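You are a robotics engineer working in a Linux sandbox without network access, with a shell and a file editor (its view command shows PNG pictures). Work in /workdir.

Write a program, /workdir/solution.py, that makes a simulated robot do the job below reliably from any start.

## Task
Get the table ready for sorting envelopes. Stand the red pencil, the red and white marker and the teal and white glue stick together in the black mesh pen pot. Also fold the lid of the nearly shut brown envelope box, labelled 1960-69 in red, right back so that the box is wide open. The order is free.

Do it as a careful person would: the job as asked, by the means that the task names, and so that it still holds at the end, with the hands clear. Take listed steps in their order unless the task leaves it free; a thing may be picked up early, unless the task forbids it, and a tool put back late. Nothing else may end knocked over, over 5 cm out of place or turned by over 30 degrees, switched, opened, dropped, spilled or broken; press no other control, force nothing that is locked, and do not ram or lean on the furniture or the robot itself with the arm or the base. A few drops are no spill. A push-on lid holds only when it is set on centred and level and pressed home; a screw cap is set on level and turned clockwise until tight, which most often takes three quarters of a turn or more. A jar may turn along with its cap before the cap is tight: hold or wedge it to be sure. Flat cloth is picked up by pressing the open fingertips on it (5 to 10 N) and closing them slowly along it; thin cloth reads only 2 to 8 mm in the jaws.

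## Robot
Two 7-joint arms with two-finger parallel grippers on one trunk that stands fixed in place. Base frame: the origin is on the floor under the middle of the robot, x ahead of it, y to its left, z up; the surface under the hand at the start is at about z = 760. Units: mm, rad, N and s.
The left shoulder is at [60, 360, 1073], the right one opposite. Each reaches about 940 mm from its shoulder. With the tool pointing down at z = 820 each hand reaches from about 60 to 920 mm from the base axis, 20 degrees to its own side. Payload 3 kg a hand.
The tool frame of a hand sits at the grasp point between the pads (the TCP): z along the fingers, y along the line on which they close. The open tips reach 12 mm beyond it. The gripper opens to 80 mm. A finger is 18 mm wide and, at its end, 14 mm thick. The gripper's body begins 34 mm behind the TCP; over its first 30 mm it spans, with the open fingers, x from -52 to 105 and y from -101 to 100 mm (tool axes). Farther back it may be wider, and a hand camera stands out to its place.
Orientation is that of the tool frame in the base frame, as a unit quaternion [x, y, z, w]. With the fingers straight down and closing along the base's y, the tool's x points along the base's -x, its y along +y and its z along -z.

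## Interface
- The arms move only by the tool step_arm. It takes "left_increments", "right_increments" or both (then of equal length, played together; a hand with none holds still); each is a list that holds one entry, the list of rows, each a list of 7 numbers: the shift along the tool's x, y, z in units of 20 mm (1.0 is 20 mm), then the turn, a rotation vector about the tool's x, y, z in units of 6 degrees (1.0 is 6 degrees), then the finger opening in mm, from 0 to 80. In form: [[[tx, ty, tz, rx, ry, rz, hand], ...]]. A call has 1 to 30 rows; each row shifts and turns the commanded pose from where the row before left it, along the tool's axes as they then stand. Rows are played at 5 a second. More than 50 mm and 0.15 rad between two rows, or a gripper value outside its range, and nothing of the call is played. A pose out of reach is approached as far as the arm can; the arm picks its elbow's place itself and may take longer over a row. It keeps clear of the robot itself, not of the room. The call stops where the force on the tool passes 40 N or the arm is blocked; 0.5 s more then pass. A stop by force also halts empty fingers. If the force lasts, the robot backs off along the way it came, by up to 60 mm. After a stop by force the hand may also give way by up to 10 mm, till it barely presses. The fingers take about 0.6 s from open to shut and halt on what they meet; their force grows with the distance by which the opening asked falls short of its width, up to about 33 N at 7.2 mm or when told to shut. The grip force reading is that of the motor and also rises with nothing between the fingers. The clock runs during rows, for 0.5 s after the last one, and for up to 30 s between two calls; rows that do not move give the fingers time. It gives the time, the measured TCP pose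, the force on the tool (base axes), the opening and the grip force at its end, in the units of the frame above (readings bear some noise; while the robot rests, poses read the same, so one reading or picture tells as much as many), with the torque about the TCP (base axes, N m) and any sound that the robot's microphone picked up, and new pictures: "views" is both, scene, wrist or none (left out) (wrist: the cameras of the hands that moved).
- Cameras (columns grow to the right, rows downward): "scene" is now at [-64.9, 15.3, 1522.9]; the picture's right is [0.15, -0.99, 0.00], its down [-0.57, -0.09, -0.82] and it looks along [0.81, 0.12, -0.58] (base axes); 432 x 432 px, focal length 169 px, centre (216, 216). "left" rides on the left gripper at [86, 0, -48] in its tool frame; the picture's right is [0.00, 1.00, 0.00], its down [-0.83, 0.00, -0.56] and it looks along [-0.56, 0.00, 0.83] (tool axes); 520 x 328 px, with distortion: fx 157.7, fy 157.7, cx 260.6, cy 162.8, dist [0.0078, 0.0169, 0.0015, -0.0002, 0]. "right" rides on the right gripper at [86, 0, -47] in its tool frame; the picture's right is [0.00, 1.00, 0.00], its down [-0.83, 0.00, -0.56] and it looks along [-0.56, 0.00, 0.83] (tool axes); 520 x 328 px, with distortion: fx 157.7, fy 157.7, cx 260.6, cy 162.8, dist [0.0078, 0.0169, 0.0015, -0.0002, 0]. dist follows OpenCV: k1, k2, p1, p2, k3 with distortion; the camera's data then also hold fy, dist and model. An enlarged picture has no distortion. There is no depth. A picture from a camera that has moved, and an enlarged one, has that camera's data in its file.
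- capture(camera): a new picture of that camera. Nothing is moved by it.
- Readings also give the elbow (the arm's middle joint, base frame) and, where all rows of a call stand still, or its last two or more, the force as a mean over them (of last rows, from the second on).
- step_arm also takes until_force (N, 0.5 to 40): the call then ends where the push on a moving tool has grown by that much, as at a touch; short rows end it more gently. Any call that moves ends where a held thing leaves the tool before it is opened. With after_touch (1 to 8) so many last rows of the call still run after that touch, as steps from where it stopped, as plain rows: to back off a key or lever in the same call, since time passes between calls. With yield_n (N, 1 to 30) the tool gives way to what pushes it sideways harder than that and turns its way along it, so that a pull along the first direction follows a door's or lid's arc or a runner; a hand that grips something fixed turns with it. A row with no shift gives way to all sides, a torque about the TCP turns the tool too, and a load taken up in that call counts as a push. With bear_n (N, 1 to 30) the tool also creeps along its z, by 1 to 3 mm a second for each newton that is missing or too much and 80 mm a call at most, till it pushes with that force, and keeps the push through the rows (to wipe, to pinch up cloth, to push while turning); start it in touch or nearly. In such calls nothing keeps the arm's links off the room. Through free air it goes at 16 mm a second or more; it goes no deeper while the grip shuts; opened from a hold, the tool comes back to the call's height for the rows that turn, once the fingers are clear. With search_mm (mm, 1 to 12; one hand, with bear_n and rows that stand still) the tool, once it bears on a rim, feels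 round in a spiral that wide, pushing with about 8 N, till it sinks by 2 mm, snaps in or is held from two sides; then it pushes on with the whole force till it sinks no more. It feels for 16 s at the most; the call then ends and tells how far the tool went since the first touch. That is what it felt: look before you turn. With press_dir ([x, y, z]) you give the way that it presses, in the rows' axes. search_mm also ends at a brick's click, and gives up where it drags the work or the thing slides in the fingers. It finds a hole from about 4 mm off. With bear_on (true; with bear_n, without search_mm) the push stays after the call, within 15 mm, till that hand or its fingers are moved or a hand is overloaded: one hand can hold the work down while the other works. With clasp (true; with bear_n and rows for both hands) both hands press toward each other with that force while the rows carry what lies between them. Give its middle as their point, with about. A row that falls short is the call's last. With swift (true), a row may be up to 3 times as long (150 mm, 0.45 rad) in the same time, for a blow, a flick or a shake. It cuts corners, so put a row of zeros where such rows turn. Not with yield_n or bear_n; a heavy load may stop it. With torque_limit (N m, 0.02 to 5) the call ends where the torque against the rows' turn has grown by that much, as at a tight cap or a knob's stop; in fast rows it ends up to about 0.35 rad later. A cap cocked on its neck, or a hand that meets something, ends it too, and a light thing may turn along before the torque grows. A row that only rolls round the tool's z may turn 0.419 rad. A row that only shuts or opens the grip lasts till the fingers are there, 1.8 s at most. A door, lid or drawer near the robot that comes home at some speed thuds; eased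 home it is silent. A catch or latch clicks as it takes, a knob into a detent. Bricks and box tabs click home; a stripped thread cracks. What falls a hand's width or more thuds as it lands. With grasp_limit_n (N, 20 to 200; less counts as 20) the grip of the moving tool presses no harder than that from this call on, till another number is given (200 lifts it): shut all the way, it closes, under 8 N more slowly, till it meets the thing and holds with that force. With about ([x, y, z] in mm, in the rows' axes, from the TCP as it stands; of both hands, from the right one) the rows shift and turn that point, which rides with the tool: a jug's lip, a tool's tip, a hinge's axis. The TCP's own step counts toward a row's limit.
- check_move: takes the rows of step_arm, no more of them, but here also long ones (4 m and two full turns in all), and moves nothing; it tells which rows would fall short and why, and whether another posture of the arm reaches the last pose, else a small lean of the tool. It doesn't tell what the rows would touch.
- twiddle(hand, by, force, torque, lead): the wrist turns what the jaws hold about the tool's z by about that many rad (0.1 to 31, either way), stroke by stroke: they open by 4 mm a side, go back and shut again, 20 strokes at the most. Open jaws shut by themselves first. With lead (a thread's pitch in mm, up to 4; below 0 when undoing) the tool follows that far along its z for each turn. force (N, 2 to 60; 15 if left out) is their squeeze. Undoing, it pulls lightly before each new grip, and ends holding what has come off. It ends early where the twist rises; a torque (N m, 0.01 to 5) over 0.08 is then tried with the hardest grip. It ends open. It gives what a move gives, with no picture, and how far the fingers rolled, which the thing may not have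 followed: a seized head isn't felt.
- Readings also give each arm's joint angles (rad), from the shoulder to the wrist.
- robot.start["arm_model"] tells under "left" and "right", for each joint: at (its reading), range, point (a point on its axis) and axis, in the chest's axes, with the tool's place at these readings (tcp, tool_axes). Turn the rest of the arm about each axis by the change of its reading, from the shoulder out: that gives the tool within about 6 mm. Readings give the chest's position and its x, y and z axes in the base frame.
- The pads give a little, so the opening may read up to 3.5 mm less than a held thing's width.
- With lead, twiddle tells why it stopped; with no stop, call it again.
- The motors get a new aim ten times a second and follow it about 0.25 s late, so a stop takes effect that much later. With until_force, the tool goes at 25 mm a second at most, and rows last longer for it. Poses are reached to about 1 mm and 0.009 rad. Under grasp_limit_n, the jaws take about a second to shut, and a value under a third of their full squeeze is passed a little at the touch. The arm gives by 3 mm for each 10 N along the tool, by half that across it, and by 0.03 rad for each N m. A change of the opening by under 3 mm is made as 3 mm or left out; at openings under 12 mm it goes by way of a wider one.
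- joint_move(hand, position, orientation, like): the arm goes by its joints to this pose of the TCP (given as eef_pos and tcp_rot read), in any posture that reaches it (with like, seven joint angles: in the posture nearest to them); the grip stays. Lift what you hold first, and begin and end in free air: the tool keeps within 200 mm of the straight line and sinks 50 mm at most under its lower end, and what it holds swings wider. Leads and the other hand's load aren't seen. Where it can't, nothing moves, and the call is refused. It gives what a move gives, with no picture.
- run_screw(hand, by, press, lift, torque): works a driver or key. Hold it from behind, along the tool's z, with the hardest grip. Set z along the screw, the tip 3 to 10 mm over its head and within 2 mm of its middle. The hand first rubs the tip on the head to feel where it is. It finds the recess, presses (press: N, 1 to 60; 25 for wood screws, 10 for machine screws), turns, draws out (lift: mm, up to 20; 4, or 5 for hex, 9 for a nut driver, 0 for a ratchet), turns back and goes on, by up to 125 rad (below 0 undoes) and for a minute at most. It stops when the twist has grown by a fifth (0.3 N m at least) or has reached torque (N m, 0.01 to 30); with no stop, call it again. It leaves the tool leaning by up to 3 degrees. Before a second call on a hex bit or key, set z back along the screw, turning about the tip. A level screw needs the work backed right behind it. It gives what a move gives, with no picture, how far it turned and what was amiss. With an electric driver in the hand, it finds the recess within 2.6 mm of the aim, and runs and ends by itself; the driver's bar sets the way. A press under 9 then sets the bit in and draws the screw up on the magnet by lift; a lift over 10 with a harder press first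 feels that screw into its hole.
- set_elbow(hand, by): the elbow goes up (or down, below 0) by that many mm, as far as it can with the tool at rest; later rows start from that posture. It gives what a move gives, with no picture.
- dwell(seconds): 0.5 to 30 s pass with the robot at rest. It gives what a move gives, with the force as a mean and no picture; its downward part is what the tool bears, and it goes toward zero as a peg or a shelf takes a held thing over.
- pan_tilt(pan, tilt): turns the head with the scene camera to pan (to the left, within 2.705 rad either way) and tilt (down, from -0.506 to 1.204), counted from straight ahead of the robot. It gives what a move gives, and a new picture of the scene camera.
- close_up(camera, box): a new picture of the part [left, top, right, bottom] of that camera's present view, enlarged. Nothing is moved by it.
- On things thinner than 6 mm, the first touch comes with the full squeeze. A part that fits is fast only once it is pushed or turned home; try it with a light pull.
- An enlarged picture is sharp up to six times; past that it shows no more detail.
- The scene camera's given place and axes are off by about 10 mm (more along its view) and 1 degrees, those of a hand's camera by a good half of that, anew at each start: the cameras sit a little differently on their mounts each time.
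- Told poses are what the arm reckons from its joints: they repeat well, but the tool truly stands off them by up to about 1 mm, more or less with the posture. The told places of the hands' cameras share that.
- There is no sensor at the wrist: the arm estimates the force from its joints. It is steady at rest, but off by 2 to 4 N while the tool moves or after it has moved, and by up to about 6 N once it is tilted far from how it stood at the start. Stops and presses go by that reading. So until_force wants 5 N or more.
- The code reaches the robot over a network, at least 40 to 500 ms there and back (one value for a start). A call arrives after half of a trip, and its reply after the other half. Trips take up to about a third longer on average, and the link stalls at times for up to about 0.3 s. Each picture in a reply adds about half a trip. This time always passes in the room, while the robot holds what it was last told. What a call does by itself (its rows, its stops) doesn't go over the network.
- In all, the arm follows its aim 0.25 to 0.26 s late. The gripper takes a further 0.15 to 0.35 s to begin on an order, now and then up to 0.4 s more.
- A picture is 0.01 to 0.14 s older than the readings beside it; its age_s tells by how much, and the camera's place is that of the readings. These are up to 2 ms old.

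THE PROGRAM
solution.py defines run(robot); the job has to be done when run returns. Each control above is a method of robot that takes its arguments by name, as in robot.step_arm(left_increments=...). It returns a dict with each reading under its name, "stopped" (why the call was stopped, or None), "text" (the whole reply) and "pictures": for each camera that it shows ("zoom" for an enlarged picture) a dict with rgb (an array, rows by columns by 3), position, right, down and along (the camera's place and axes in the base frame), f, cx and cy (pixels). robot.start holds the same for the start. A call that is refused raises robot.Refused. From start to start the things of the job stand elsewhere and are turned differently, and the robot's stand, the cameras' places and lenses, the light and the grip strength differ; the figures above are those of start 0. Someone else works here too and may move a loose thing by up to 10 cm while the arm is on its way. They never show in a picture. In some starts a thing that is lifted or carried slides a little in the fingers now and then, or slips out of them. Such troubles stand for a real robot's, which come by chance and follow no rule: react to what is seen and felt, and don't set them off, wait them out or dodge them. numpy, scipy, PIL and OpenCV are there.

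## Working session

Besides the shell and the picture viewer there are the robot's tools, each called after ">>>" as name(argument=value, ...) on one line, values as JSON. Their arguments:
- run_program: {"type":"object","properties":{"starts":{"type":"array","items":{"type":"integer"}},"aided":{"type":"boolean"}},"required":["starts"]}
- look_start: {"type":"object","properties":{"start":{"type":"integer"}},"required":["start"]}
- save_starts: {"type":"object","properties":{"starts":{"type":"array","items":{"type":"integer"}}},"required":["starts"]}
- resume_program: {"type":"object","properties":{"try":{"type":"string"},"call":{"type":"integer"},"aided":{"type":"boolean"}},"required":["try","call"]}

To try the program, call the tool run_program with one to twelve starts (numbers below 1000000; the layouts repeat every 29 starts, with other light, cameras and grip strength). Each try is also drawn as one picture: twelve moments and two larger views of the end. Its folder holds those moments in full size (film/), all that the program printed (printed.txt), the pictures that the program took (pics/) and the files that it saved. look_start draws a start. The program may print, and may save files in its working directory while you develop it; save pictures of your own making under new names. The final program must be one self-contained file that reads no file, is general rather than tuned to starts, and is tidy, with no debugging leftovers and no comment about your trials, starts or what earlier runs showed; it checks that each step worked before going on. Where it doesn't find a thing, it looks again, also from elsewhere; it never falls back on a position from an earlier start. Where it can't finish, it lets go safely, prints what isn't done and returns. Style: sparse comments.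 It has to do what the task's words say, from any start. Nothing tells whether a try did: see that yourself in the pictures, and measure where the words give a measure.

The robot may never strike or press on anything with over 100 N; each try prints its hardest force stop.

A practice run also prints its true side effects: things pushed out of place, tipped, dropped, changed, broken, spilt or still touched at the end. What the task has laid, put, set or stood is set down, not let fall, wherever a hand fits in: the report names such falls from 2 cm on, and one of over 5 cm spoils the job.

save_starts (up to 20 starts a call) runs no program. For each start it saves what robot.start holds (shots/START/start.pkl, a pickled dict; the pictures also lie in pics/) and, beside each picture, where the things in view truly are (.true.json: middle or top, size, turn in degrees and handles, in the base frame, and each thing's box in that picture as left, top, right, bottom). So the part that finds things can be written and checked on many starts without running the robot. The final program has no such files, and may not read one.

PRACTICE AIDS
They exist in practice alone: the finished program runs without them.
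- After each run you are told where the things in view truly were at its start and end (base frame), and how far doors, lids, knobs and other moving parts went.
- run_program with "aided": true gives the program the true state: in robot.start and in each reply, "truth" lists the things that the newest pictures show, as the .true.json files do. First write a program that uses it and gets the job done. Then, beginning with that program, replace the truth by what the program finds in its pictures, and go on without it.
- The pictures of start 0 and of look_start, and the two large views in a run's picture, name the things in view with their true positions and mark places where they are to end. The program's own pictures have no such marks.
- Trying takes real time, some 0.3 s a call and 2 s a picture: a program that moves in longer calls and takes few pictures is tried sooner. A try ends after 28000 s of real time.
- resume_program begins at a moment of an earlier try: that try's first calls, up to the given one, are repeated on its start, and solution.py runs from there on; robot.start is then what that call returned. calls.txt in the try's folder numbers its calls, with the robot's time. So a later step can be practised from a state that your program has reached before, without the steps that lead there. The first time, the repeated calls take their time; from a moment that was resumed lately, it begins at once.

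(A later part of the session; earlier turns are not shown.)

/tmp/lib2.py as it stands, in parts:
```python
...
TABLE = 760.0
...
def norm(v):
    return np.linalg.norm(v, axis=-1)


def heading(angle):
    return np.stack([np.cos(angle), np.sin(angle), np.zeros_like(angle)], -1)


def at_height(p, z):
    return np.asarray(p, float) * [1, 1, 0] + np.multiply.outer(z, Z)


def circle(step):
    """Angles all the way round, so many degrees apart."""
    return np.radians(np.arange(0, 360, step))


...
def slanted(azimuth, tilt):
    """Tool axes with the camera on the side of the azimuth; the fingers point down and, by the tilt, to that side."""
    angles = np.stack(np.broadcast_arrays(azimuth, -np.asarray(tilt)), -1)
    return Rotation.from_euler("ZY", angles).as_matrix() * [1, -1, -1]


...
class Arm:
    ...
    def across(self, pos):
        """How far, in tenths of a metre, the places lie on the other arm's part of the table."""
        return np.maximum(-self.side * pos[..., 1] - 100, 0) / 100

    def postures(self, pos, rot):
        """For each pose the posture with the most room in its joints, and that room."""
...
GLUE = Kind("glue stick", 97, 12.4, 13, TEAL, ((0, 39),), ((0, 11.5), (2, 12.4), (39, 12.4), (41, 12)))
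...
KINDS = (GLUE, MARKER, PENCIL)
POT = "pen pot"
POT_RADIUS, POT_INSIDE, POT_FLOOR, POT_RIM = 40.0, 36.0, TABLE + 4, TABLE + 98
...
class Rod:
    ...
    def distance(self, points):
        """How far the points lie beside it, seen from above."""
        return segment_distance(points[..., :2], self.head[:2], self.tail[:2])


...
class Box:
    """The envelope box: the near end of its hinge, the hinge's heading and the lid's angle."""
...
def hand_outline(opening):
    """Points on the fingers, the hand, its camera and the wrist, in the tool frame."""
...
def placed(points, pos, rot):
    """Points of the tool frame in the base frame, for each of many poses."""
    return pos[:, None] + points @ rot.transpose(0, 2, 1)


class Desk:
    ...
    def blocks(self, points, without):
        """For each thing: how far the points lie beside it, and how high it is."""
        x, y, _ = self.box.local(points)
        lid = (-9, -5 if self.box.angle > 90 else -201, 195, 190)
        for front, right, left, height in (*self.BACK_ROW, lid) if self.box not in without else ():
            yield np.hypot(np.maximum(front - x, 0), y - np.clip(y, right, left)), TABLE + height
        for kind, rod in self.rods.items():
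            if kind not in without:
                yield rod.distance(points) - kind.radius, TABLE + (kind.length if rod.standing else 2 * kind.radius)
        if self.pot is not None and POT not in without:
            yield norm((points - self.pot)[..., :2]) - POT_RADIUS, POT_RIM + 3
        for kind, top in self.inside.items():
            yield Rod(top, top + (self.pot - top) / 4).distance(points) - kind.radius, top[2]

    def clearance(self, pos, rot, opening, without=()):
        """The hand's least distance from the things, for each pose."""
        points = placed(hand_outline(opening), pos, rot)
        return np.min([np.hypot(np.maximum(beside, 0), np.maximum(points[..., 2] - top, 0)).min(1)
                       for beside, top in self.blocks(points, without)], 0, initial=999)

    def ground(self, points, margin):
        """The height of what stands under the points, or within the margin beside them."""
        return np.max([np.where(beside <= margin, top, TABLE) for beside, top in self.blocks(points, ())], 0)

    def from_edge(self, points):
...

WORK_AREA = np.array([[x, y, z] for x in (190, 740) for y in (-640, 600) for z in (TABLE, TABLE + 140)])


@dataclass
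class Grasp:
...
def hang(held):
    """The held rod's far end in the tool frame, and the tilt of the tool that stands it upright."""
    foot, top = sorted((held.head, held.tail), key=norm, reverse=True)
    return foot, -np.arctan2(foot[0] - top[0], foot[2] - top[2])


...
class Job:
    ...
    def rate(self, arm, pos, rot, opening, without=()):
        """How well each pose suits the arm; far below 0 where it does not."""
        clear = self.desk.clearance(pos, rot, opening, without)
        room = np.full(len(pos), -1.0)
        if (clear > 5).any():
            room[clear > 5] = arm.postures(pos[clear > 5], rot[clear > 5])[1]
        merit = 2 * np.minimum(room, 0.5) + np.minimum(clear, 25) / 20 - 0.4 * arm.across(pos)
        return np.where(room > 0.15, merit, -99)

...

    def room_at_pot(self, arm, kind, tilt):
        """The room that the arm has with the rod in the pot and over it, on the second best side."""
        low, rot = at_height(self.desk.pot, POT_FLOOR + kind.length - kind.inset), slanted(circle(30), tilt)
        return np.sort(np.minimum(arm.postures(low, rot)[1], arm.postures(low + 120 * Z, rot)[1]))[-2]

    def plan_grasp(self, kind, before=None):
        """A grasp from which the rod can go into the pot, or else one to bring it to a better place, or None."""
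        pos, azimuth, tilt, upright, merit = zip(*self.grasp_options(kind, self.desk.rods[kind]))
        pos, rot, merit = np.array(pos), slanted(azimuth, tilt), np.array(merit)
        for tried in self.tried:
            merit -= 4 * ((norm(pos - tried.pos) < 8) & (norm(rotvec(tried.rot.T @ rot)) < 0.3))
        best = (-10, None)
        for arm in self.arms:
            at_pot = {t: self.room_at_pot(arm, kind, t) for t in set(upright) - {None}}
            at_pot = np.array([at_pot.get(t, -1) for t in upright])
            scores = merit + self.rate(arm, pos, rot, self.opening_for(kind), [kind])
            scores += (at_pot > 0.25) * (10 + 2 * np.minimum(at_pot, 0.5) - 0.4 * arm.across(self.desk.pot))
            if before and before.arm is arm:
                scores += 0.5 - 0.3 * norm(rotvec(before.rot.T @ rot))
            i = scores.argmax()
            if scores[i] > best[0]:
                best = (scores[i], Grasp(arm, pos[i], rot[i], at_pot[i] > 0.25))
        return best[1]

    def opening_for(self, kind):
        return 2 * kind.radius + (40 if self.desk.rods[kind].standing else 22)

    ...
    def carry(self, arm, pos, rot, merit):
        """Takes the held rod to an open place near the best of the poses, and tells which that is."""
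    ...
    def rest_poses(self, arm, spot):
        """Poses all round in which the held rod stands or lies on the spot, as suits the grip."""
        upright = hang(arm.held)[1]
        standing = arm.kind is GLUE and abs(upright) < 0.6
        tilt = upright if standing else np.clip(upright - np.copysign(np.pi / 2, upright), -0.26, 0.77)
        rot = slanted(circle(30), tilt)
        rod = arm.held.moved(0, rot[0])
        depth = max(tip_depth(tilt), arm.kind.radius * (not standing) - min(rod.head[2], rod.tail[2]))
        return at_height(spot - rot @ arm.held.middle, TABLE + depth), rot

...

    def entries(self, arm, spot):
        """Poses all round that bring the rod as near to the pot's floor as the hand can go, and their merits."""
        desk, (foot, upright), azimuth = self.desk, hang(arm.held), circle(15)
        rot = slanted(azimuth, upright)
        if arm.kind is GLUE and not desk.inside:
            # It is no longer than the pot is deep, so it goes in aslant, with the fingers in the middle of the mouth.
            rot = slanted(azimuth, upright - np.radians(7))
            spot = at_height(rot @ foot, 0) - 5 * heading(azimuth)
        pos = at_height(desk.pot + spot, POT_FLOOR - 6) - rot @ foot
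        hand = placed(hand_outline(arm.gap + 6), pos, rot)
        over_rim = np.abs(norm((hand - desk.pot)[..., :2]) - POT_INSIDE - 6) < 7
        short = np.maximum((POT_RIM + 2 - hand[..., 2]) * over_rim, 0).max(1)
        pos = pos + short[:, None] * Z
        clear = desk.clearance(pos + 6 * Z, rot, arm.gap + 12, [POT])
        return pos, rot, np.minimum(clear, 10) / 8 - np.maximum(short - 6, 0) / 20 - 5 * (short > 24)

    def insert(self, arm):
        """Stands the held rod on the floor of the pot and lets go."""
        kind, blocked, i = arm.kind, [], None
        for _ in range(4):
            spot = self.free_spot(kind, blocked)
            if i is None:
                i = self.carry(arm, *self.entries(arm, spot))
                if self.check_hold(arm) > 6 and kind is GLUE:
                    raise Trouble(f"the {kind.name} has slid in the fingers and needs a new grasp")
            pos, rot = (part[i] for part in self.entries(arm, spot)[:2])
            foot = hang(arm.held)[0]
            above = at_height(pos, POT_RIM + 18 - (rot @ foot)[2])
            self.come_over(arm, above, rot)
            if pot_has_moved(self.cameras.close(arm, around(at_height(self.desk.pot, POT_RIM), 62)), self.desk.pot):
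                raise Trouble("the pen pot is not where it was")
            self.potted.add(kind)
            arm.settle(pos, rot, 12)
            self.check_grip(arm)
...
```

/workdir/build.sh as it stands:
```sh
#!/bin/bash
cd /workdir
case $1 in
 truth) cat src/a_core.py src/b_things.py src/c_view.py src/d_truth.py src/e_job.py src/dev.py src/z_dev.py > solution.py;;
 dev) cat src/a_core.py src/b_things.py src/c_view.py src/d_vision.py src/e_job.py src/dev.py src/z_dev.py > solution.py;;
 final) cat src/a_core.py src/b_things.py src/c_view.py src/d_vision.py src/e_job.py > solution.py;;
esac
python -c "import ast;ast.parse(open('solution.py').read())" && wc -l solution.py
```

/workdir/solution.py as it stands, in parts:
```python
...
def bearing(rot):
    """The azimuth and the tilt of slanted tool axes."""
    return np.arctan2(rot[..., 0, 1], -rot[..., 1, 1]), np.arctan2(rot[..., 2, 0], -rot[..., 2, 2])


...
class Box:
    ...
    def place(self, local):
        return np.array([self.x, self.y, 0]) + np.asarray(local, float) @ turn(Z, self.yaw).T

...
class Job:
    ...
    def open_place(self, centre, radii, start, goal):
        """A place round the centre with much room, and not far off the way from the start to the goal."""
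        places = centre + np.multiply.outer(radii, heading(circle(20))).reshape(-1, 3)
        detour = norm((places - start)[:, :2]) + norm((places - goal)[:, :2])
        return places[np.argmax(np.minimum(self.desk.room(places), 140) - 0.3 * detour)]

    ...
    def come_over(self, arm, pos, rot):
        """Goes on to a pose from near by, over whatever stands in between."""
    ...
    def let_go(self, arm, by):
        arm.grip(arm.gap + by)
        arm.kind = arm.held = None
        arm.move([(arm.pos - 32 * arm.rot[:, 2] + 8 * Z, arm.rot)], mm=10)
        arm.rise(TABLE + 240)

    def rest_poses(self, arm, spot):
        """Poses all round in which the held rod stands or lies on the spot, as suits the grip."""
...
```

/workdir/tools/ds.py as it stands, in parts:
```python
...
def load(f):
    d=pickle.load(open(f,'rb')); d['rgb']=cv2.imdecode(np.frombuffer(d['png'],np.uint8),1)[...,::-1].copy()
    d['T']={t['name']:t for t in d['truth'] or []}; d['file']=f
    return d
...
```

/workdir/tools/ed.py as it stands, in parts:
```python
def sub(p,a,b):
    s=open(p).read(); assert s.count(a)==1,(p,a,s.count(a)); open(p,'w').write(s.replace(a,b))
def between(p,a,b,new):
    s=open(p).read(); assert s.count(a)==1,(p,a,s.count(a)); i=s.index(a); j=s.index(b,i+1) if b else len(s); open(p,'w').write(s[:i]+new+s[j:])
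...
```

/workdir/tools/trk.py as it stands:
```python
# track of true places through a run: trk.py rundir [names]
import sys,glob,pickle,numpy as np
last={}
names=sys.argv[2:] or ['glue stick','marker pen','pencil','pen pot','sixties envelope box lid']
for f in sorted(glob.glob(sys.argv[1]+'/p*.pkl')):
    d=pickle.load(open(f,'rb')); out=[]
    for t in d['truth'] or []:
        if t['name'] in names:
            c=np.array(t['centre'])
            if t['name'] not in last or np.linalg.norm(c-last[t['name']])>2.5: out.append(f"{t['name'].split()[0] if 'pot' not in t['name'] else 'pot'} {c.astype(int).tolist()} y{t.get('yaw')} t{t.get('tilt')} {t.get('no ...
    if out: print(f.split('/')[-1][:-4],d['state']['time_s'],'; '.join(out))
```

```bash
cd /workdir; python - <<'E'
import sys,re; sys.path.insert(0,'tools')
from ed import *
sub(B,'''        for kind, top in self.inside.items():
            yield Rod(top, top + (self.pot - top) / 4).distance(points) - kind.radius, top[2]
''','''        for kind, top in self.inside.items():
            if kind not in without:
                yield Rod(top, top + (self.pot - top) / 4).distance(points) - kind.radius, top[2]
''')
sub(B,'''    def ground(self, points, margin):
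        """The height of what stands under the points, or within the margin beside them."""
        return np.max([np.where(beside <= margin, top, TABLE) for beside, top in self.blocks(points, ())], 0)
''','''    def ground(self, points, margin, without=()):
        """The height of what stands under the points, or within the margin beside them."""
        return np.max([np.where(beside <= margin, top, TABLE) for beside, top in self.blocks(points, without)], 0)
''')
between(E,'    def room_at_pot(self','    def plan_grasp','''    def room_at_pot(self, arm, kind, tilt):
        """The room that the arm has with the rod in the pot and over it, on the three best sides that are free."""
        down = -slanted(0, tilt)[2]
        pos, rot, merit = self.entries(kind, Rod(-kind.inset * down, (kind.length - kind.inset) * down), np.zeros(3))
        room = np.minimum(arm.postures(pos, rot)[1], arm.postures(pos + 120 * Z, rot)[1])
        return np.sort(np.clip(room, 0, 0.5) * (merit > UNFIT))[-3:]

''')
sub(E,'''            at_pot = np.array([at_pot.get(t, -1) for t in upright])
            scores = merit + self.rate(arm, pos, rot, self.opening_for(kind), [kind])
            scores += (at_pot > 0.25) * (10 + 2 * np.minimum(at_pot, 0.5) - 0.4 * arm.across(self.desk.pot))
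''','''            at_pot = np.array([at_pot.get(t, np.zeros(3)) for t in upright])
            direct = at_pot.max(1) > 0.3
            scores = merit + self.rate(arm, pos, rot, self.opening_for(kind), [kind])
            scores += direct * (10 + at_pot.sum(1) - 0.4 * arm.across(self.desk.pot))
''')
sub(E,'Grasp(arm, pos[i], rot[i], at_pot[i] > 0.25))','Grasp(arm, pos[i], rot[i], direct[i]))')
sub(E,'''        """How well each pose suits the arm; far below 0 where it does not."""''','''        """How well each pose suits the arm."""''')
sub(E,'return np.where(room > 0.15, merit, -99)','return np.where(room > 0.15, merit, UNFIT)')
sub(E,'''for z in (TABLE, TABLE + 140)])
''','''for z in (TABLE, TABLE + 140)])
UNFIT = -np.inf
''')
sub(E,'        best = (-10, None)\n        for arm in self.arms:\n            at_pot','        best = (-10, None)\n        for arm in self.arms:\n            at_pot')
sub(E,'''            i = scores.argmax()
            scores -= 0.4 * (np.abs(turns - turns[i]) < 0.6) + 200 * (np.arange(len(scores)) == i)
''','''            i = scores.argmax()
            if scores[i] == UNFIT:
                break
            scores[i] = UNFIT
            scores -= 0.4 * (np.abs(turns - turns[i]) < 0.6)
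''')
sub(E,'''        upright = hang(arm.held)[1]
        standing = arm.kind is GLUE and abs(upright) < 0.6
''','''        foot, upright = hang(arm.held)
        standing = arm.kind is GLUE and ((hand_outline(arm.gap) - foot) @ slanted(0, upright)[2]).min() > 10
''')
between(E,'    def entries(self','    def insert','''    def entries(self, kind, held, spot):
        """Poses all round that bring the rod as near to the pot's floor as the hand can go, and their merits."""
        desk, (foot, upright), azimuth = self.desk, hang(held), circle(15)
        rot = slanted(azimuth, upright)
        if kind is GLUE and not desk.inside:
            # It is no longer than the pot is deep, so it goes in aslant, with the fingers in the middle of the mouth.
            rot = slanted(azimuth, upright - np.radians(7))
            spot = at_height(rot @ foot, 0) - 5 * heading(azimuth)
        pos = at_height(desk.pot + spot, POT_FLOOR - 6) - rot @ foot
        hand = placed(hand_outline(2 * kind.radius + 5), pos, rot)
        over_rim = np.abs(norm((hand - desk.pot)[..., :2]) - POT_INSIDE - 6) < 7
        under = np.maximum(desk.ground(hand, 2, [POT, *KINDS]), POT_RIM * over_rim)
        short = np.maximum(under + 2 - hand[..., 2], 0).max(1)
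        pos = pos + short[:, None] * Z
        clear = desk.clearance(pos + 6 * Z, rot, 2 * kind.radius + 11, [POT])
        return pos, rot, np.where(short < 24, np.minimum(clear, 10) / 8 - np.maximum(short - 6, 0) / 20, UNFIT)

''')
sub(E,'self.carry(arm, *self.entries(arm, spot))','self.carry(arm, *self.entries(kind, arm.held, spot))')
sub(E,'(part[i] for part in self.entries(arm, spot)[:2])','(part[i] for part in self.entries(kind, arm.held, spot)[:2])')
E
cat > tools/tent.py <<'E'
# which entries are reachable and clear, for every layout
import sys,types,pickle,time,json,glob,numpy as np
src=''.join(open('src/'+f).read() for f in ['a_core.py','b_things.py','c_view.py','d_vision.py','e_job.py'])
L=types.ModuleType('lib'); sys.modules['lib']=L; open('/tmp/lib2.py','w').write(src); exec(compile(src,'/tmp/lib2.py','exec'),L.__dict__)
np.set_printoptions(precision=2,suppress=True,linewidth=200)
class R: pass
for st in [int(a) for a in sys.argv[1:]] or range(29):
    r=R(); r.start=pickle.load(open(f'shots/{st}/start.pkl','rb'))
    T={t['name']:t for f in glob.glob(f'shots/{st}/pics/*.true.json') for t in json.load(open(f))['things']}
    job=L.Job(r); d=job.desk
    lid=T['sixties envelope box lid']['pivot']
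    d.box=L.Box(lid[0]-196,lid[1],0,18.2); d.pot=L.at_height(T['pen pot']['centre'],760)
    for k in L.KINDS:
        for tilt in ((0,-25,25) if k is L.GLUE else ())+(-46,-55,-64):
            down=-L.slanted(0,np.radians(tilt))[2]
            pos,rot,merit=job.entries(k,L.Rod(-k.inset*down,(k.length-k.inset)*down),np.zeros(3))
            print(st,k.name[:4],tilt,[job.room_at_pot(a,k,np.radians(tilt)) for a in job.arms],'free',np.isfinite(merit).sum(),'short %.0f'%np.median(pos[:,2]+(rot@((k.length-k.inset)*down))[:,2]-L.POT_FLOOR+6))
        d.box.angle=180
E
python tools/tent.py 15 10 0; python tools/tplan.py
```

```text
15 glue 0 [array([0.5, 0.5, 0.5]), array([0.5, 0.5, 0.5])] free 4 short 79
15 glue -25 [array([0.32, 0.37, 0.39]), array([0.29, 0.36, 0.36])] free 6 short 92
15 glue 25 [array([0., 0., 0.]), array([0., 0., 0.])] free 0 short 84
15 glue -46 [array([0.12, 0.13, 0.14]), array([0.1 , 0.12, 0.2 ])] free 8 short 106
15 glue -55 [array([0.  , 0.08, 0.1 ]), array([0.  , 0.05, 0.06])] free 8 short 112
15 glue -64 [array([0., 0., 0.]), array([0., 0., 0.])] free 0 short 118
15 mark -46 [array([0.5, 0.5, 0.5]), array([0.14, 0.39, 0.5 ])] free 13 short 5
15 mark -55 [array([0.15, 0.5 , 0.5 ]), array([0.11, 0.18, 0.5 ])] free 12 short 19
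15 mark -64 [array([0.09, 0.5 , 0.5 ]), array([0.05, 0.05, 0.5 ])] free 12 short 36
15 penc -46 [array([0.5, 0.5, 0.5]), array([0.5, 0.5, 0.5])] free 16 short 0
15 penc -55 [array([0.5, 0.5, 0.5]), array([0.11, 0.25, 0.5 ])] free 13 short 0
15 penc -64 [array([0.5, 0.5, 0.5]), array([0.05, 0.09, 0.5 ])] free 13 short 10
10 glue 0 [array([0.5, 0.5, 0.5]), array([0.5, 0.5, 0.5])] free 24 short 7
10 glue -25 [array([0.5, 0.5, 0.5]), array([0.5, 0.5, 0.5])] free 15 short 12
10 glue 25 [array([0.5, 0.5, 0.5]), array([0.5, 0.5, 0.5])] free 21 short 14
10 glue -46 [array([0.42, 0.5 , 0.5 ]), array([0.5, 0.5, 0.5])] free 15 short 19
10 glue -55 [array([0.18, 0.35, 0.5 ]), array([0.14, 0.5 , 0.5 ])] free 12 short 23
10 glue -64 [array([0., 0., 0.]), array([0., 0., 0.])] free 0 short 26
10 mark -46 [array([0.43, 0.5 , 0.5 ]), array([0.5, 0.5, 0.5])] free 15 short 0
10 mark -55 [array([0.26, 0.43, 0.5 ]), array([0.5, 0.5, 0.5])] free 13 short 0
10 mark -64 [array([0.15, 0.3 , 0.5 ]), array([0.49, 0.5 , 0.5 ])] free 13 short 0
10 penc -46 [array([0.5, 0.5, 0.5]), array([0.5, 0.5, 0.5])] free 19 short 0
10 penc -55 [array([0.43, 0.5 , 0.5 ]), array([0.5, 0.5, 0.5])] free 15 short 0
10 penc -64 [array([0.16, 0.35, 0.5 ]), array([0.49, 0.5 , 0.5 ])] free 13 short 0
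0 glue 0 [array([0.5, 0.5, 0.5]), array([0.37, 0.37, 0.38])] free 24 short 7
0 glue -25 [array([0.5, 0.5, 0.5]), array([0.5, 0.5, 0.5])] free 24 short 12
0 glue 25 [array([0.5, 0.5, 0.5]), array([0.5, 0.5, 0.5])] free 24 short 14
0 glue -46 [array([0.5, 0.5, 0.5]), array([0.5, 0.5, 0.5])] free 24 short 19
0 glue -55 [array([0.5, 0.5, 0.5]), array([0.5, 0.5, 0.5])] free 24 short 20
0 glue -64 [array([0., 0., 0.]), array([0., 0., 0.])] free 0 short 26
0 mark -46 [array([0.5, 0.5, 0.5]), array([0.5, 0.5, 0.5])] free 24 short 0
0 mark -55 [array([0.5, 0.5, 0.5]), array([0.5, 0.5, 0.5])] free 24 short 0
0 mark -64 [array([0.5, 0.5, 0.5]), array([0.5, 0.5, 0.5])] free 24 short 0
0 penc -46 [array([0.5, 0.5, 0.5]), array([0.5, 0.5, 0.5])] free 24 short 0
0 penc -55 [array([0.5, 0.5, 0.5]), array([0.5, 0.5, 0.5])] free 24 short 0
0 penc -64 [array([0.5, 0.5, 0.5]), array([0.5, 0.5, 0.5])] free 24 short 0
0 0.80 | 0.66 | 0.95 | lD t0 0.47 q5 0.1 q6 0.4 | rD t44 0.88 q5 -0.3 q6 1.4 | lD t44 0.54 q5 -1.1 q6 0.8
1 0.83 | 0.74 | 0.91 | lD t0 0.57 q5 -0.1 q6 0.5 | rD t44 0.99 q5 -0.4 q6 1.3 | rD t44 0.72 q5 -0.8 q6 1.2
2 0.83 | 0.74 | 0.91 | rD t0 0.84 q5 0.2 q6 0.7 | rD t44 0.92 q5 -0.0 q6 1.5 | NONE
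3 0.78 | 0.79 | 0.95 | lD t0 0.72 q5 0.1 q6 0.6 | rD t26 0.83 q5 -0.5 q6 0.8 | lD t44 0.78 q5 -0.7 q6 1.0
4 0.87 | 0.57 | 0.90 | lD t-25 0.40 q5 0.0 q6 0.9 | rD t44 0.85 q5 1.4 q6 0.8 | rD t44 0.59 q5 -1.4 q6 0.5
5 0.91 | 0.85 | 0.81 | rD t-25 0.97 q5 0.4 q6 1.0 | rD t35 0.23 q5 2.2 q6 0.3 | rD t44 0.73 q5 -0.5 q6 1.4
6 0.83 | 0.74 | 0.91 | lD t0 0.57 q5 0.1 q6 0.5 | rD t44 1.07 q5 -0.4 q6 1.2 | rD t44 0.90 q5 -1.1 q6 0.9
7 0.77 | 0.79 | 0.95 | lD t0 0.21 q5 -0.0 q6 0.3 | rD t35 1.05 q5 -0.4 q6 1.1 | lD t44 0.63 q5 -0.6 q6 1.0
8 0.78 | 0.79 | 0.95 | lD t0 0.33 q5 -0.0 q6 0.3 | rD t44 0.47 q5 -1.4 q6 0.8 | r relay t0 0.42 q5 -0.5 q6 0.3
9 0.87 | 0.57 | 0.89 | rD t0 0.92 q5 -0.1 q6 0.8 | rD t44 0.98 q5 -1.1 q6 0.9 | rD t44 0.63 q5 1.5 q6 0.5
10 0.83 | 0.74 | 0.91 | rD t0 0.83 q5 0.0 q6 0.9 | rD t44 0.73 q5 1.0 q6 0.9 | lD t44 1.02 q5 -1.0 q6 1.0
11 0.89 | 0.66 | 0.85 | rD t0 0.78 q5 -0.1 q6 0.7 | rD t44 0.91 q5 -0.6 q6 1.1 | rD t44 0.25 q5 2.2 q6 0.4
12 0.74 | 0.73 | 1.00 | rD t0 0.53 q5 -0.1 q6 1.1 | rD t44 0.91 q5 -0.6 q6 1.2 | lD t26 0.56 q5 -1.1 q6 0.5
13 0.89 | 0.66 | 0.85 | lD t0 0.27 q5 0.0 q6 0.3 | lD t44 0.57 q5 1.8 q6 0.5 | rD t44 0.87 q5 -0.4 q6 1.4
14 0.83 | 0.74 | 0.91 | lD t0 0.64 q5 0.2 q6 0.5 | rD t44 0.78 q5 1.5 q6 0.7 | lD t44 0.94 q5 -0.1 q6 1.2
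15 0.83 | 0.73 | 0.91 | lD t-25 0.41 q5 -0.0 q6 0.9 | lD t44 0.73 q5 -1.1 q6 0.8 | lD t44 0.87 q5 -0.5 q6 1.1
16 0.83 | 0.74 | 0.91 | lD t0 0.62 q5 0.2 q6 0.5 | rD t44 0.91 q5 -0.5 q6 1.3 | rD t44 0.43 q5 -0.9 q6 1.1
17 0.89 | 0.66 | 0.85 | rD t0 0.75 q5 -0.1 q6 0.7 | rD t44 0.93 q5 -0.9 q6 1.0 | rD t44 1.00 q5 -1.0 q6 1.0
18 0.93 | 0.73 | 0.81 | rD t0 0.77 q5 -0.1 q6 0.8 | rD t44 0.94 q5 0.1 q6 1.4 | rD t44 0.74 q5 -0.8 q6 1.2
19 0.82 | 0.83 | 0.91 | lD t0 0.44 q5 -0.1 q6 0.4 | rD t26 0.29 q5 -2.0 q6 0.2 | rD t44 0.83 q5 -1.4 q6 0.7
20 0.83 | 0.74 | 0.91 | rD t0 0.52 q5 -0.3 q6 0.9 | rD t44 0.84 q5 -0.2 q6 1.5 | r relay t-0 0.53 q5 0.3 q6 0.4
21 0.80 | 0.66 | 0.95 | lD t0 0.41 q5 0.1 q6 0.4 | rD t44 1.07 q5 -0.5 q6 1.2 | lD t44 1.01 q5 -1.1 q6 0.9
22 0.87 | 0.80 | 0.87 | rD t-25 1.07 q5 0.4 q6 1.0 | rD t44 0.95 q5 0.2 q6 1.4 | rD t26 0.20 q5 -2.2 q6 0.3
23 0.80 | 0.66 | 0.95 | rD t0 0.63 q5 -0.1 q6 0.5 | rD t44 0.62 q5 -1.7 q6 0.5 | rD t44 0.59 q5 -1.5 q6 0.5
24 0.80 | 0.66 | 0.95 | rD t0 0.65 q5 -0.1 q6 0.5 | rD t44 0.92 q5 -0.5 q6 1.2 | rD t35 0.42 q5 -1.0 q6 0.8
25 0.89 | 0.66 | 0.85 | lD t0 0.60 q5 0.1 q6 0.5 | rD t44 0.81 q5 1.4 q6 0.7 | l relay t0 0.61 q5 -0.2 q6 0.5
26 0.82 | 0.83 | 0.91 | rD t-25 0.54 q5 -0.3 q6 0.4 | rD t35 0.75 q5 -0.3 q6 1.0 | rD t44 0.76 q5 -1.0 q6 0.9
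27 0.89 | 0.66 | 0.85 | rD t-25 0.84 q5 0.4 q6 0.9 | rD t44 0.51 q5 1.9 q6 0.6 | rD t35 0.38 q5 -2.0 q6 0.3
28 0.87 | 0.80 | 0.87 | rD t0 0.70 q5 -0.1 q6 0.6 | rD t44 0.95 q5 -0.3 q6 1.4 | rD t44 1.02 q5 -0.1 q6 1.3
```

```bash
cd /workdir; ./build.sh dev; cat >> solution.py <<'E'

_ins=Job.insert
def _topple(self,arm):
    if arm.kind is GLUE and not hasattr(self,'toppled'):
        self.toppled=1
        spot=self.desk.box.place([-200,60,TABLE])
        spot=self.open_place(spot,[0,40,80],spot,spot)
        pos,rot=self.rest_poses(arm,spot)
        i=self.carry(arm,pos,rot,self.rate(arm,pos,rot,50))
        az,t=bearing(rot[i]); self.come_over(arm,pos[i]+2*Z,slanted(az,t+(0.4 if t<0.2 else -0.4)))
        self.last_seen[GLUE]=arm.pos; self.let_go(arm,45); return
    return _ins(self,arm)
Job.insert=_topple
E
```

```text
1520 solution.py
```

>>> run_program(starts=[15,44,73,39,68,71,67,69], aided=true)

```text
start 15: the program ran to its end; ended at 378 s after 211 calls; force stops 0; side effects: none; picture: runs/021_start15/film.png
truly, at the start (base frame, mm): glue stick middle [395.0, 358.0, 808.0], turned 3.0 degrees; pen pot middle [576.0, -11.0, 809.0], turned -89.0 degrees; marker pen middle [341.0, -74.0, 769.0], turned 19.0 degrees; pencil middle [388.0, 159.0, 764.0], turned -85.0 degrees; sixties envelope box lid middle [839.0, 35.0, 907.0], turned to 18.2 degrees (shut 0.0, open 178.0); first-day cover stack middle [652.0, 372.0, 820.0], turned -91.0 degrees; first-day cover stack middle [665.0, 372.0, 820.0], turned -91.0 degrees; first-day cover stack middle [679.0, 372.0, 820.0], turned -91.0 degrees; first-day cover stack middle [692.0, 372.0, 820.0], turned -91.0 degrees
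truly, at the end (base frame, mm): glue stick middle [590.0, -6.0, 812.0], turned -95.0 degrees; pen pot middle [576.0, -11.0, 809.0], turned -89.0 degrees; marker pen middle [566.0, -23.0, 831.0], turned -109.0 degrees; pencil middle [552.0, 9.0, 850.0], turned 142.0 degrees; sixties envelope box lid middle [840.0, 254.0, 894.0], turned to 180.1 degrees (shut 0.0, open 178.0)
truly, parts that move: sixties envelope box lid turns from 0 (shut) to 178 (open) degrees: 18.2 at the start, 18.2 to 180.1 on the way, 180.1 at the end
[48] glue l [393. 360.] -25 
[52] glue l [396. 359.] -25 
[73] glue l [459. 163.] 35 relay
[83] setdown
[99] glue r [ 443. -159.] 0 
[152] mark l [294. -87.] 44 
[183] penc l [392.  97.] 44 
Done.
real 392 cpu 18 calls 211

start 44: the program ran to its end; ended at 552 s after 353 calls; force stops 0; side effects: none; picture: runs/021_start44/film.png
truly, at the start (base frame, mm): glue stick middle [395.0, 358.0, 808.0], turned 3.0 degrees; pen pot middle [576.0, -11.0, 809.0], turned -89.0 degrees; marker pen middle [341.0, -74.0, 769.0], turned 19.0 degrees; pencil middle [388.0, 159.0, 764.0], turned -85.0 degrees; sixties envelope box lid middle [839.0, 35.0, 907.0], turned to 18.2 degrees (shut 0.0, open 178.0)
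truly, at the end (base frame, mm): glue stick middle [593.0, -18.0, 812.0], turned 15.0 degrees; pen pot middle [577.0, -13.0, 809.0], turned -90.0 degrees; marker pen middle [568.0, 1.0, 831.0], turned -29.0 degrees; pencil middle [554.0, -34.0, 849.0], turned -135.0 degrees; sixties envelope box lid middle [840.0, 254.0, 894.0], turned to 180.1 degrees (shut 0.0, open 178.0)
truly, parts that move: sixties envelope box lid turns from 0 (shut) to 178 (open) degrees: 18.2 at the start, 18.2 to 180.1 on the way, 180.1 at the end
[48] glue l [394. 359.] -25 
[57] glue l [385. 357.] -25 
[60] glue l [395. 357.] -25 
[83] glue l [513. 191.] 44 relay
[93] setdown
the left arm: stopped in row 23 (left hand): the held thing left the tool
[96] setdown
[106] glue r [ 456. -126.] 44 relay
[116] setdown
the right arm: stopped in row 30 (right hand): the held thing left the tool
[119] setdown
[129] glue r [ 483. -168.] 26 relay
[139] setdown
[153] glue r [ 460. -162.] 35 relay
[163] setdown
the right arm: stopped in row 7 (right hand): the held thing left the tool
[166] setdown
[176] glue r [ 464. -234.] 44 relay
[186] setdown
[201] glue r [ 469. -220.] 35 relay
the glue stick is not where it was
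[216] glue r [ 460. -198.] 0 
[268] mark l [295. -89.] 44 
the left arm: stopped in row 24 (left hand): the held thing left the tool
[282] setdown
[292] mark r [440. -16.] 44 
[305] slid 4
[321] penc l [394.  96.] 44 
Done.
real 538 cpu 28 calls 353

start 73: the program ran to its end; ended at 470 s after 242 calls; force stops 0; side effects: none; picture: runs/021_start73/film.png
truly, at the start (base frame, mm): glue stick middle [395.0, 358.0, 808.0], turned 3.0 degrees; pen pot middle [576.0, -11.0, 809.0], turned -89.0 degrees; marker pen middle [341.0, -74.0, 769.0], turned 19.0 degrees; pencil middle [388.0, 159.0, 764.0], turned -85.0 degrees; sixties envelope box lid middle [839.0, 35.0, 907.0], turned to 18.2 degrees (shut 0.0, open 178.0); first-day cover stack middle [652.0, 372.0, 820.0], turned -91.0 degrees; first-day cover stack middle [665.0, 372.0, 820.0], turned -91.0 degrees; first-day cover stack middle [679.0, 372.0, 820.0], turned -91.0 degrees; first-day cover stack middle [692.0, 371.0, 820.0], turned -91.0 degrees; first-day cover stack middle [695.0, -138.0, 820.0], turned -88.0 degrees; first-day cover stack middle [705.0, 371.0, 820.0], turned -91.0 degrees; first-day cover stack middle [706.0, -138.0, 820.0], turned -88.0 degrees; first-day cover stack middle [720.0, -137.0, 820.0], turned -88.0 degrees; first-day cover stack middle [720.0, 371.0, 820.0], turned -91.0 degrees; first-day cover stack middle [736.0, -137.0, 820.0], turned -88.0 degrees
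truly, at the end (base frame, mm): glue stick middle [592.0, -7.0, 812.0], turned -135.0 degrees; pen pot middle [576.0, -11.0, 809.0], turned -89.0 degrees; marker pen middle [562.0, -9.0, 831.0], turned -123.0 degrees; pencil middle [571.0, -42.0, 849.0], turned 80.0 degrees; sixties envelope box lid middle [839.0, 253.0, 894.0], turned to 180.1 degrees (shut 0.0, open 178.0)
truly, parts that move: sixties envelope box lid turns from 0 (shut) to 178 (open) degrees: 18.2 at the start, 18.2 to 180.1 on the way, 180.1 at the end
[48] glue l [396. 359.] -25 
the left arm fell short
[60] setdown
[61] slid 6
[63] setdown
[64] slid 4
[80] glue r [ 434. -170.] 0 
[133] mark l [295. -88.] 44 
the left arm: stopped in row 13 (left hand): the held thing left the tool
[147] setdown
[157] mark l [ 385. -133.] 44 
[188] penc l [394.  96.] 44 
the left arm: stopped in row 6 (left hand): the held thing left the tool
[200] setdown
[210] penc l [405. 205.] 44 
Done.
real 435 cpu 18 calls 242

start 39: the program ran to its end; ended at 465 s after 240 calls; force stops 0; side effects: none; picture: runs/021_start39/film.png
truly, at the start (base frame, mm): glue stick middle [514.0, 233.0, 808.0], turned -68.0 degrees; pen pot middle [553.0, -245.0, 809.0], turned -136.0 degrees; marker pen middle [346.0, -19.0, 769.0], turned 140.0 degrees; pencil middle [569.0, 49.0, 764.0], turned 49.0 degrees; sixties envelope box lid middle [839.0, 35.0, 907.0], turned to 18.2 degrees (shut 0.0, open 178.0); first-day cover stack middle [695.0, -138.0, 820.0], turned -88.0 degrees; first-day cover stack middle [706.0, -138.0, 820.0], turned -88.0 degrees; first-day cover stack middle [720.0, -137.0, 820.0], turned -88.0 degrees; first-day cover stack middle [736.0, -137.0, 820.0], turned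 -88.0 degrees; first-day cover stack middle [749.0, -137.0, 820.0], turned -88.0 degrees; first-day cover stack middle [761.0, -136.0, 820.0], turned -88.0 degrees; first-day cover stack middle [775.0, -136.0, 820.0], turned -88.0 degrees
truly, at the end (base frame, mm): glue stick middle [554.0, -221.0, 812.0], turned -177.0 degrees; pen pot middle [553.0, -245.0, 809.0], turned -136.0 degrees; marker pen middle [535.0, -245.0, 831.0], turned 82.0 degrees; pencil middle [566.0, -234.0, 836.0], turned 63.0 degrees; sixties envelope box lid middle [840.0, 254.0, 894.0], turned to 180.1 degrees (shut 0.0, open 178.0)
truly, parts that move: sixties envelope box lid turns from 0 (shut) to 178 (open) degrees: 18.2 at the start, 18.2 to 180.1 on the way, 180.1 at the end
[49] glue r [512. 234.] 0 
the right arm fell short
[61] setdown
[62] slid 22
[64] setdown
[76] glue r [485. 192.] 44 
[131] no grasp
[131] pushclear-marker
the hand has no room at the marker
[141] no grasp
[141] pushclear-marker
the hand has no room at the marker
[149] penc l [529.   4.] 44 
[159] penc l [524.  72.] 44 
the left arm: stopped in row 17 (left hand): the held thing left the tool
[172] setdown
[182] penc r [518.  87.] 26 
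the pencil slipped out of the fingers
[212] mark r [381. -51.] 44 
Done.
real 459 cpu 23 calls 240

start 68: the program ran to its end; ended at 497 s after 271 calls; force stops 0; side effects: none; picture: runs/021_start68/film.png
truly, at the start (base frame, mm): glue stick middle [514.0, 233.0, 808.0], turned -68.0 degrees; pen pot middle [553.0, -245.0, 809.0], turned -136.0 degrees; marker pen middle [346.0, -19.0, 769.0], turned 140.0 degrees; pencil middle [569.0, 49.0, 764.0], turned 49.0 degrees; sixties envelope box lid middle [839.0, 35.0, 907.0], turned to 18.2 degrees (shut 0.0, open 178.0)
truly, at the end (base frame, mm): glue stick middle [552.0, -225.0, 812.0], turned -153.0 degrees; pen pot middle [554.0, -246.0, 809.0], turned -136.0 degrees; marker pen middle [537.0, -262.0, 831.0], turned 41.0 degrees; pencil middle [560.0, -272.0, 843.0], turned 105.0 degrees; sixties envelope box lid middle [839.0, 253.0, 894.0], turned to 180.1 degrees (shut 0.0, open 178.0)
truly, parts that move: sixties envelope box lid turns from 0 (shut) to 178 (open) degrees: 18.2 at the start, 18.2 to 180.1 on the way, 180.1 at the end
[48] glue r [516. 235.] 0 
[74] glue r [398. 214.] 44 
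[129] no grasp
[129] pushclear-marker
the hand has no room at the marker
[139] no grasp
[139] pushclear-marker
the hand has no room at the marker
[147] penc l [530.   3.] 44 
[191] mark r [383. -52.] 44 
the marker would not go into the pot
[223] setdown
[243] mark r [446.  46.] 44 
Done.
real 497 cpu 22 calls 271

start 71: the program ran to its end; ended at 311 s after 184 calls; force stops 0; side effects: none; picture: runs/021_start71/film.png
truly, at the start (base frame, mm): glue stick middle [442.0, 298.0, 808.0], turned 160.0 degrees; pen pot middle [527.0, -59.0, 809.0], turned 175.0 degrees; marker pen middle [440.0, -50.0, 769.0], turned -90.0 degrees; pencil middle [383.0, 35.0, 764.0], turned -86.0 degrees; sixties envelope box lid middle [889.0, 35.0, 907.0], turned to 18.2 degrees (shut 0.0, open 178.0)
truly, at the end (base frame, mm): glue stick middle [519.0, -75.0, 812.0], turned -112.0 degrees; pen pot middle [527.0, -59.0, 809.0], turned 175.0 degrees; marker pen middle [544.0, -56.0, 831.0], turned 24.0 degrees; pencil middle [517.0, -30.0, 849.0], turned -72.0 degrees; sixties envelope box lid middle [890.0, 254.0, 894.0], turned to 180.1 degrees (shut 0.0, open 178.0)
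truly, parts that move: sixties envelope box lid turns from 0 (shut) to 178 (open) degrees: 18.2 at the start, 18.2 to 180.1 on the way, 180.1 at the end
[48] glue l [442. 299.] 0 
[70] glue l [518. 203.] 35 
[83] slid 2
[125] mark l [442.  -0.] 44 
[156] penc r [380.  95.] 44 
Done.
real 327 cpu 15 calls 184

start 67: the program ran to its end; ended at 527 s after 278 calls; force stops 0; side effects: none; picture: runs/021_start67/film.png
truly, at the start (base frame, mm): glue stick middle [523.0, 163.0, 808.0], turned 106.0 degrees; pen pot middle [558.0, -220.0, 809.0], turned 104.0 degrees; marker pen middle [590.0, -19.0, 769.0], turned -43.0 degrees; pencil middle [571.0, 214.0, 764.0], turned 89.0 degrees; sixties envelope box lid middle [889.0, 85.0, 907.0], turned to 18.2 degrees (shut 0.0, open 178.0)
truly, at the end (base frame, mm): glue stick middle [537.0, -210.0, 812.0], turned -30.0 degrees; pen pot middle [557.0, -220.0, 809.0], turned 104.0 degrees; marker pen middle [566.0, -233.0, 831.0], turned 130.0 degrees; pencil middle [573.0, -195.0, 848.0], turned -118.0 degrees; sixties envelope box lid middle [890.0, 304.0, 894.0], turned to 180.1 degrees (shut 0.0, open 178.0)
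truly, parts that move: sixties envelope box lid turns from 0 (shut) to 178 (open) degrees: 18.2 at the start, 18.2 to 180.1 on the way, 180.1 at the end
[49] glue r [523. 163.] 0 
[73] glue r [408. 257.] 44 
the right arm: stopped in row 15 (right hand): the held thing left the tool
[87] setdown
[97] glue r [412.  88.] 44 
[150] mark r [555.  15.] 44 
the right arm: stopped in row 7 (right hand): the held thing left the tool
[162] setdown
[172] mark r [527.  15.] 44 
the right arm: stopped in row 11 (right hand): the held thing left the tool
[184] setdown
[194] mark r [521.  -1.] 44 
[225] penc r [572. 154.] 44 
the right arm: stopped in row 15 (right hand): the held thing left the tool
[240] setdown
[250] penc r [515.  11.] 44 
[263] slid 3
Done.
real 483 cpu 20 calls 278

start 69: the program ran to its end; ended at 327 s after 190 calls; force stops 0; side effects: none; picture: runs/021_start69/film.png
truly, at the start (base frame, mm): glue stick middle [372.0, 192.0, 808.0], turned -170.0 degrees; pen pot middle [527.0, -438.0, 809.0], turned 85.0 degrees; marker pen middle [387.0, -86.0, 769.0], turned 102.0 degrees; pencil middle [419.0, 171.0, 764.0], turned 83.0 degrees; sixties envelope box lid middle [889.0, 35.0, 907.0], turned to 18.2 degrees (shut 0.0, open 178.0)
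truly, at the end (base frame, mm): glue stick middle [515.0, -420.0, 812.0], turned 144.0 degrees; pen pot middle [526.0, -439.0, 809.0], turned 85.0 degrees; marker pen middle [528.0, -462.0, 832.0], turned -95.0 degrees; pencil middle [553.0, -424.0, 849.0], turned -134.0 degrees; sixties envelope box lid middle [890.0, 254.0, 894.0], turned to 180.1 degrees (shut 0.0, open 178.0)
truly, parts that move: sixties envelope box lid turns from 0 (shut) to 178 (open) degrees: 18.2 at the start, 18.2 to 180.1 on the way, 180.1 at the end; seventies envelope box lid turns from 0 (shut) to 178 (open) degrees: 212 at the start, 212 to 212 on the way, 212 at the end
[49] glue r [372. 194.] 0 
[73] glue r [499. 211.] 35 
[128] mark r [376. -41.] 44 
[159] penc r [411. 111.] 44 
Done.
real 330 cpu 14 calls 190
```

```bash
cd /workdir; python tools/trk.py runs/021_start68 | cut -c1-220; echo; python tools/trk.py runs/021_start44 'glue stick'; cat runs/018_start10/printed.txt; ls runs/021_start68/p1[2-3]* runs/021_start68/p2[01]* runs/021_start44/p19* runs/021_start44/p20*
```

```text
p000_left_ 0.0 glue [514, 233, 808] y-68.0 t0 ; pot [553, -245, 809] y-136.0 t0 ; marker [346, -19, 769] y140.0 t0 ; pencil [569, 49, 764] y49.0 t0 ; sixties [839, 35, 907] yNone tNone 18.2
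p069_right_z_inspectpot 119.4 glue [433, 209, 773] y-94.0 t90 
p089_right_z_checkhold 158.9 glue [532, -114, 822] y-160.0 t46 
p091_right_z_insert 163.0 glue [552, -232, 924] y-152.0 t7 
p100_right_z_inspectpot 180.7 glue [552, -226, 812] y-152.0 t0 
p125_scene_checklid 239.3 sixties [839, 253, 894] yNone tNone 180.1
p162_left_z_checkhold 306.6 pencil [579, -143, 876] y90.0 t44 
p164_left_z_insert 310.1 pencil [559, -259, 964] y47.0 t90 
p177_right_z_inspectpot 335.1 pencil [564, -273, 849] y110.0 t81 
p205_right_z_checkhold 382.6 marker [446, -180, 833] y-74.0 t44 
p207_right_z_insert 386.4 marker [538, -255, 942] y19.0 t90 
p211_right_z_insert 393.9 marker [571, -246, 942] y141.0 t90 ; pencil [559, -272, 844] y104.0 t68 
p216_right_z_insert 403.0 marker [541, -268, 942] y75.0 t90 
p220_right_z_insert 411.4 marker [575, -260, 943] y7.0 t90 
p227_right_z_checkhold 423.5 marker [443, -1, 833] y-90.0 t44 
p240_right_z_inspectpot 446.4 marker [444, -2, 769] y-90.0 t0 
p256_right_z_checkhold 469.4 marker [446, -184, 833] y-134.0 t44 
p258_right_z_insert 473.3 marker [538, -261, 943] y-1.0 t90 
p269_right_z_inspectpot 492.0 marker [537, -262, 831] y41.0 t90 

p000_left_ 0.0 glue [395, 358, 808] y3.0 t0 
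p080_left_z_inspectpot 121.5 glue [514, 228, 773] y1.0 t90 
p103_right_z_inspectpot 154.8 glue [458, -89, 773] y-1.0 t90 
p126_right_z_inspectpot 190.9 glue [463, -197, 773] y144.0 t90 
p143_right_z_checkhold 211.1 glue [462, -198, 813] y-125.0 t64 
p153_right_z_locate-glue 224.4 glue [462, -198, 773] y-179.0 t90 
p191_right_z_checkhold 279.4 glue [461, -199, 823] y-41.0 t134 
p201_right_z_locate-glue 296.5 glue [461, -200, 808] y-46.0 t180 
p228_right_z_checkhold 333.5 glue [527, -121, 828] y13.0 t180 
p230_right_z_insert 336.3 glue [587, -16, 925] y13.0 t173 
p239_right_z_inspectpot 351.7 glue [593, -18, 812] y15.0 t180 
[51] glue r [516. 234.] 0 
[105] mark r [381. -52.] 44 
[118] slid [1, -1]
[134] penc l [529.   3.] 44 
Done.
real 411 cpu 14 calls 166
runs/021_start44/p191_right_z_checkhold.pkl
runs/021_start44/p201_right_z_locate-glue.pkl
runs/021_start44/p205_right_z_lookagain-glue.pkl
runs/021_start44/p206_right_z_lookagain-glue.pkl
runs/021_start68/p125_scene_checklid.pkl
runs/021_start68/p126_scene_z_checklid.pkl
runs/021_start68/p129_left_z_locate-marker.pkl
runs/021_start68/p134_right_z_inspectpot.pkl
runs/021_start68/p139_left_z_locate-marker.pkl
runs/021_start68/p205_right_z_checkhold.pkl
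runs/021_start68/p207_right_z_insert.pkl
runs/021_start68/p211_right_z_insert.pkl
runs/021_start68/p216_right_z_insert.pkl
```

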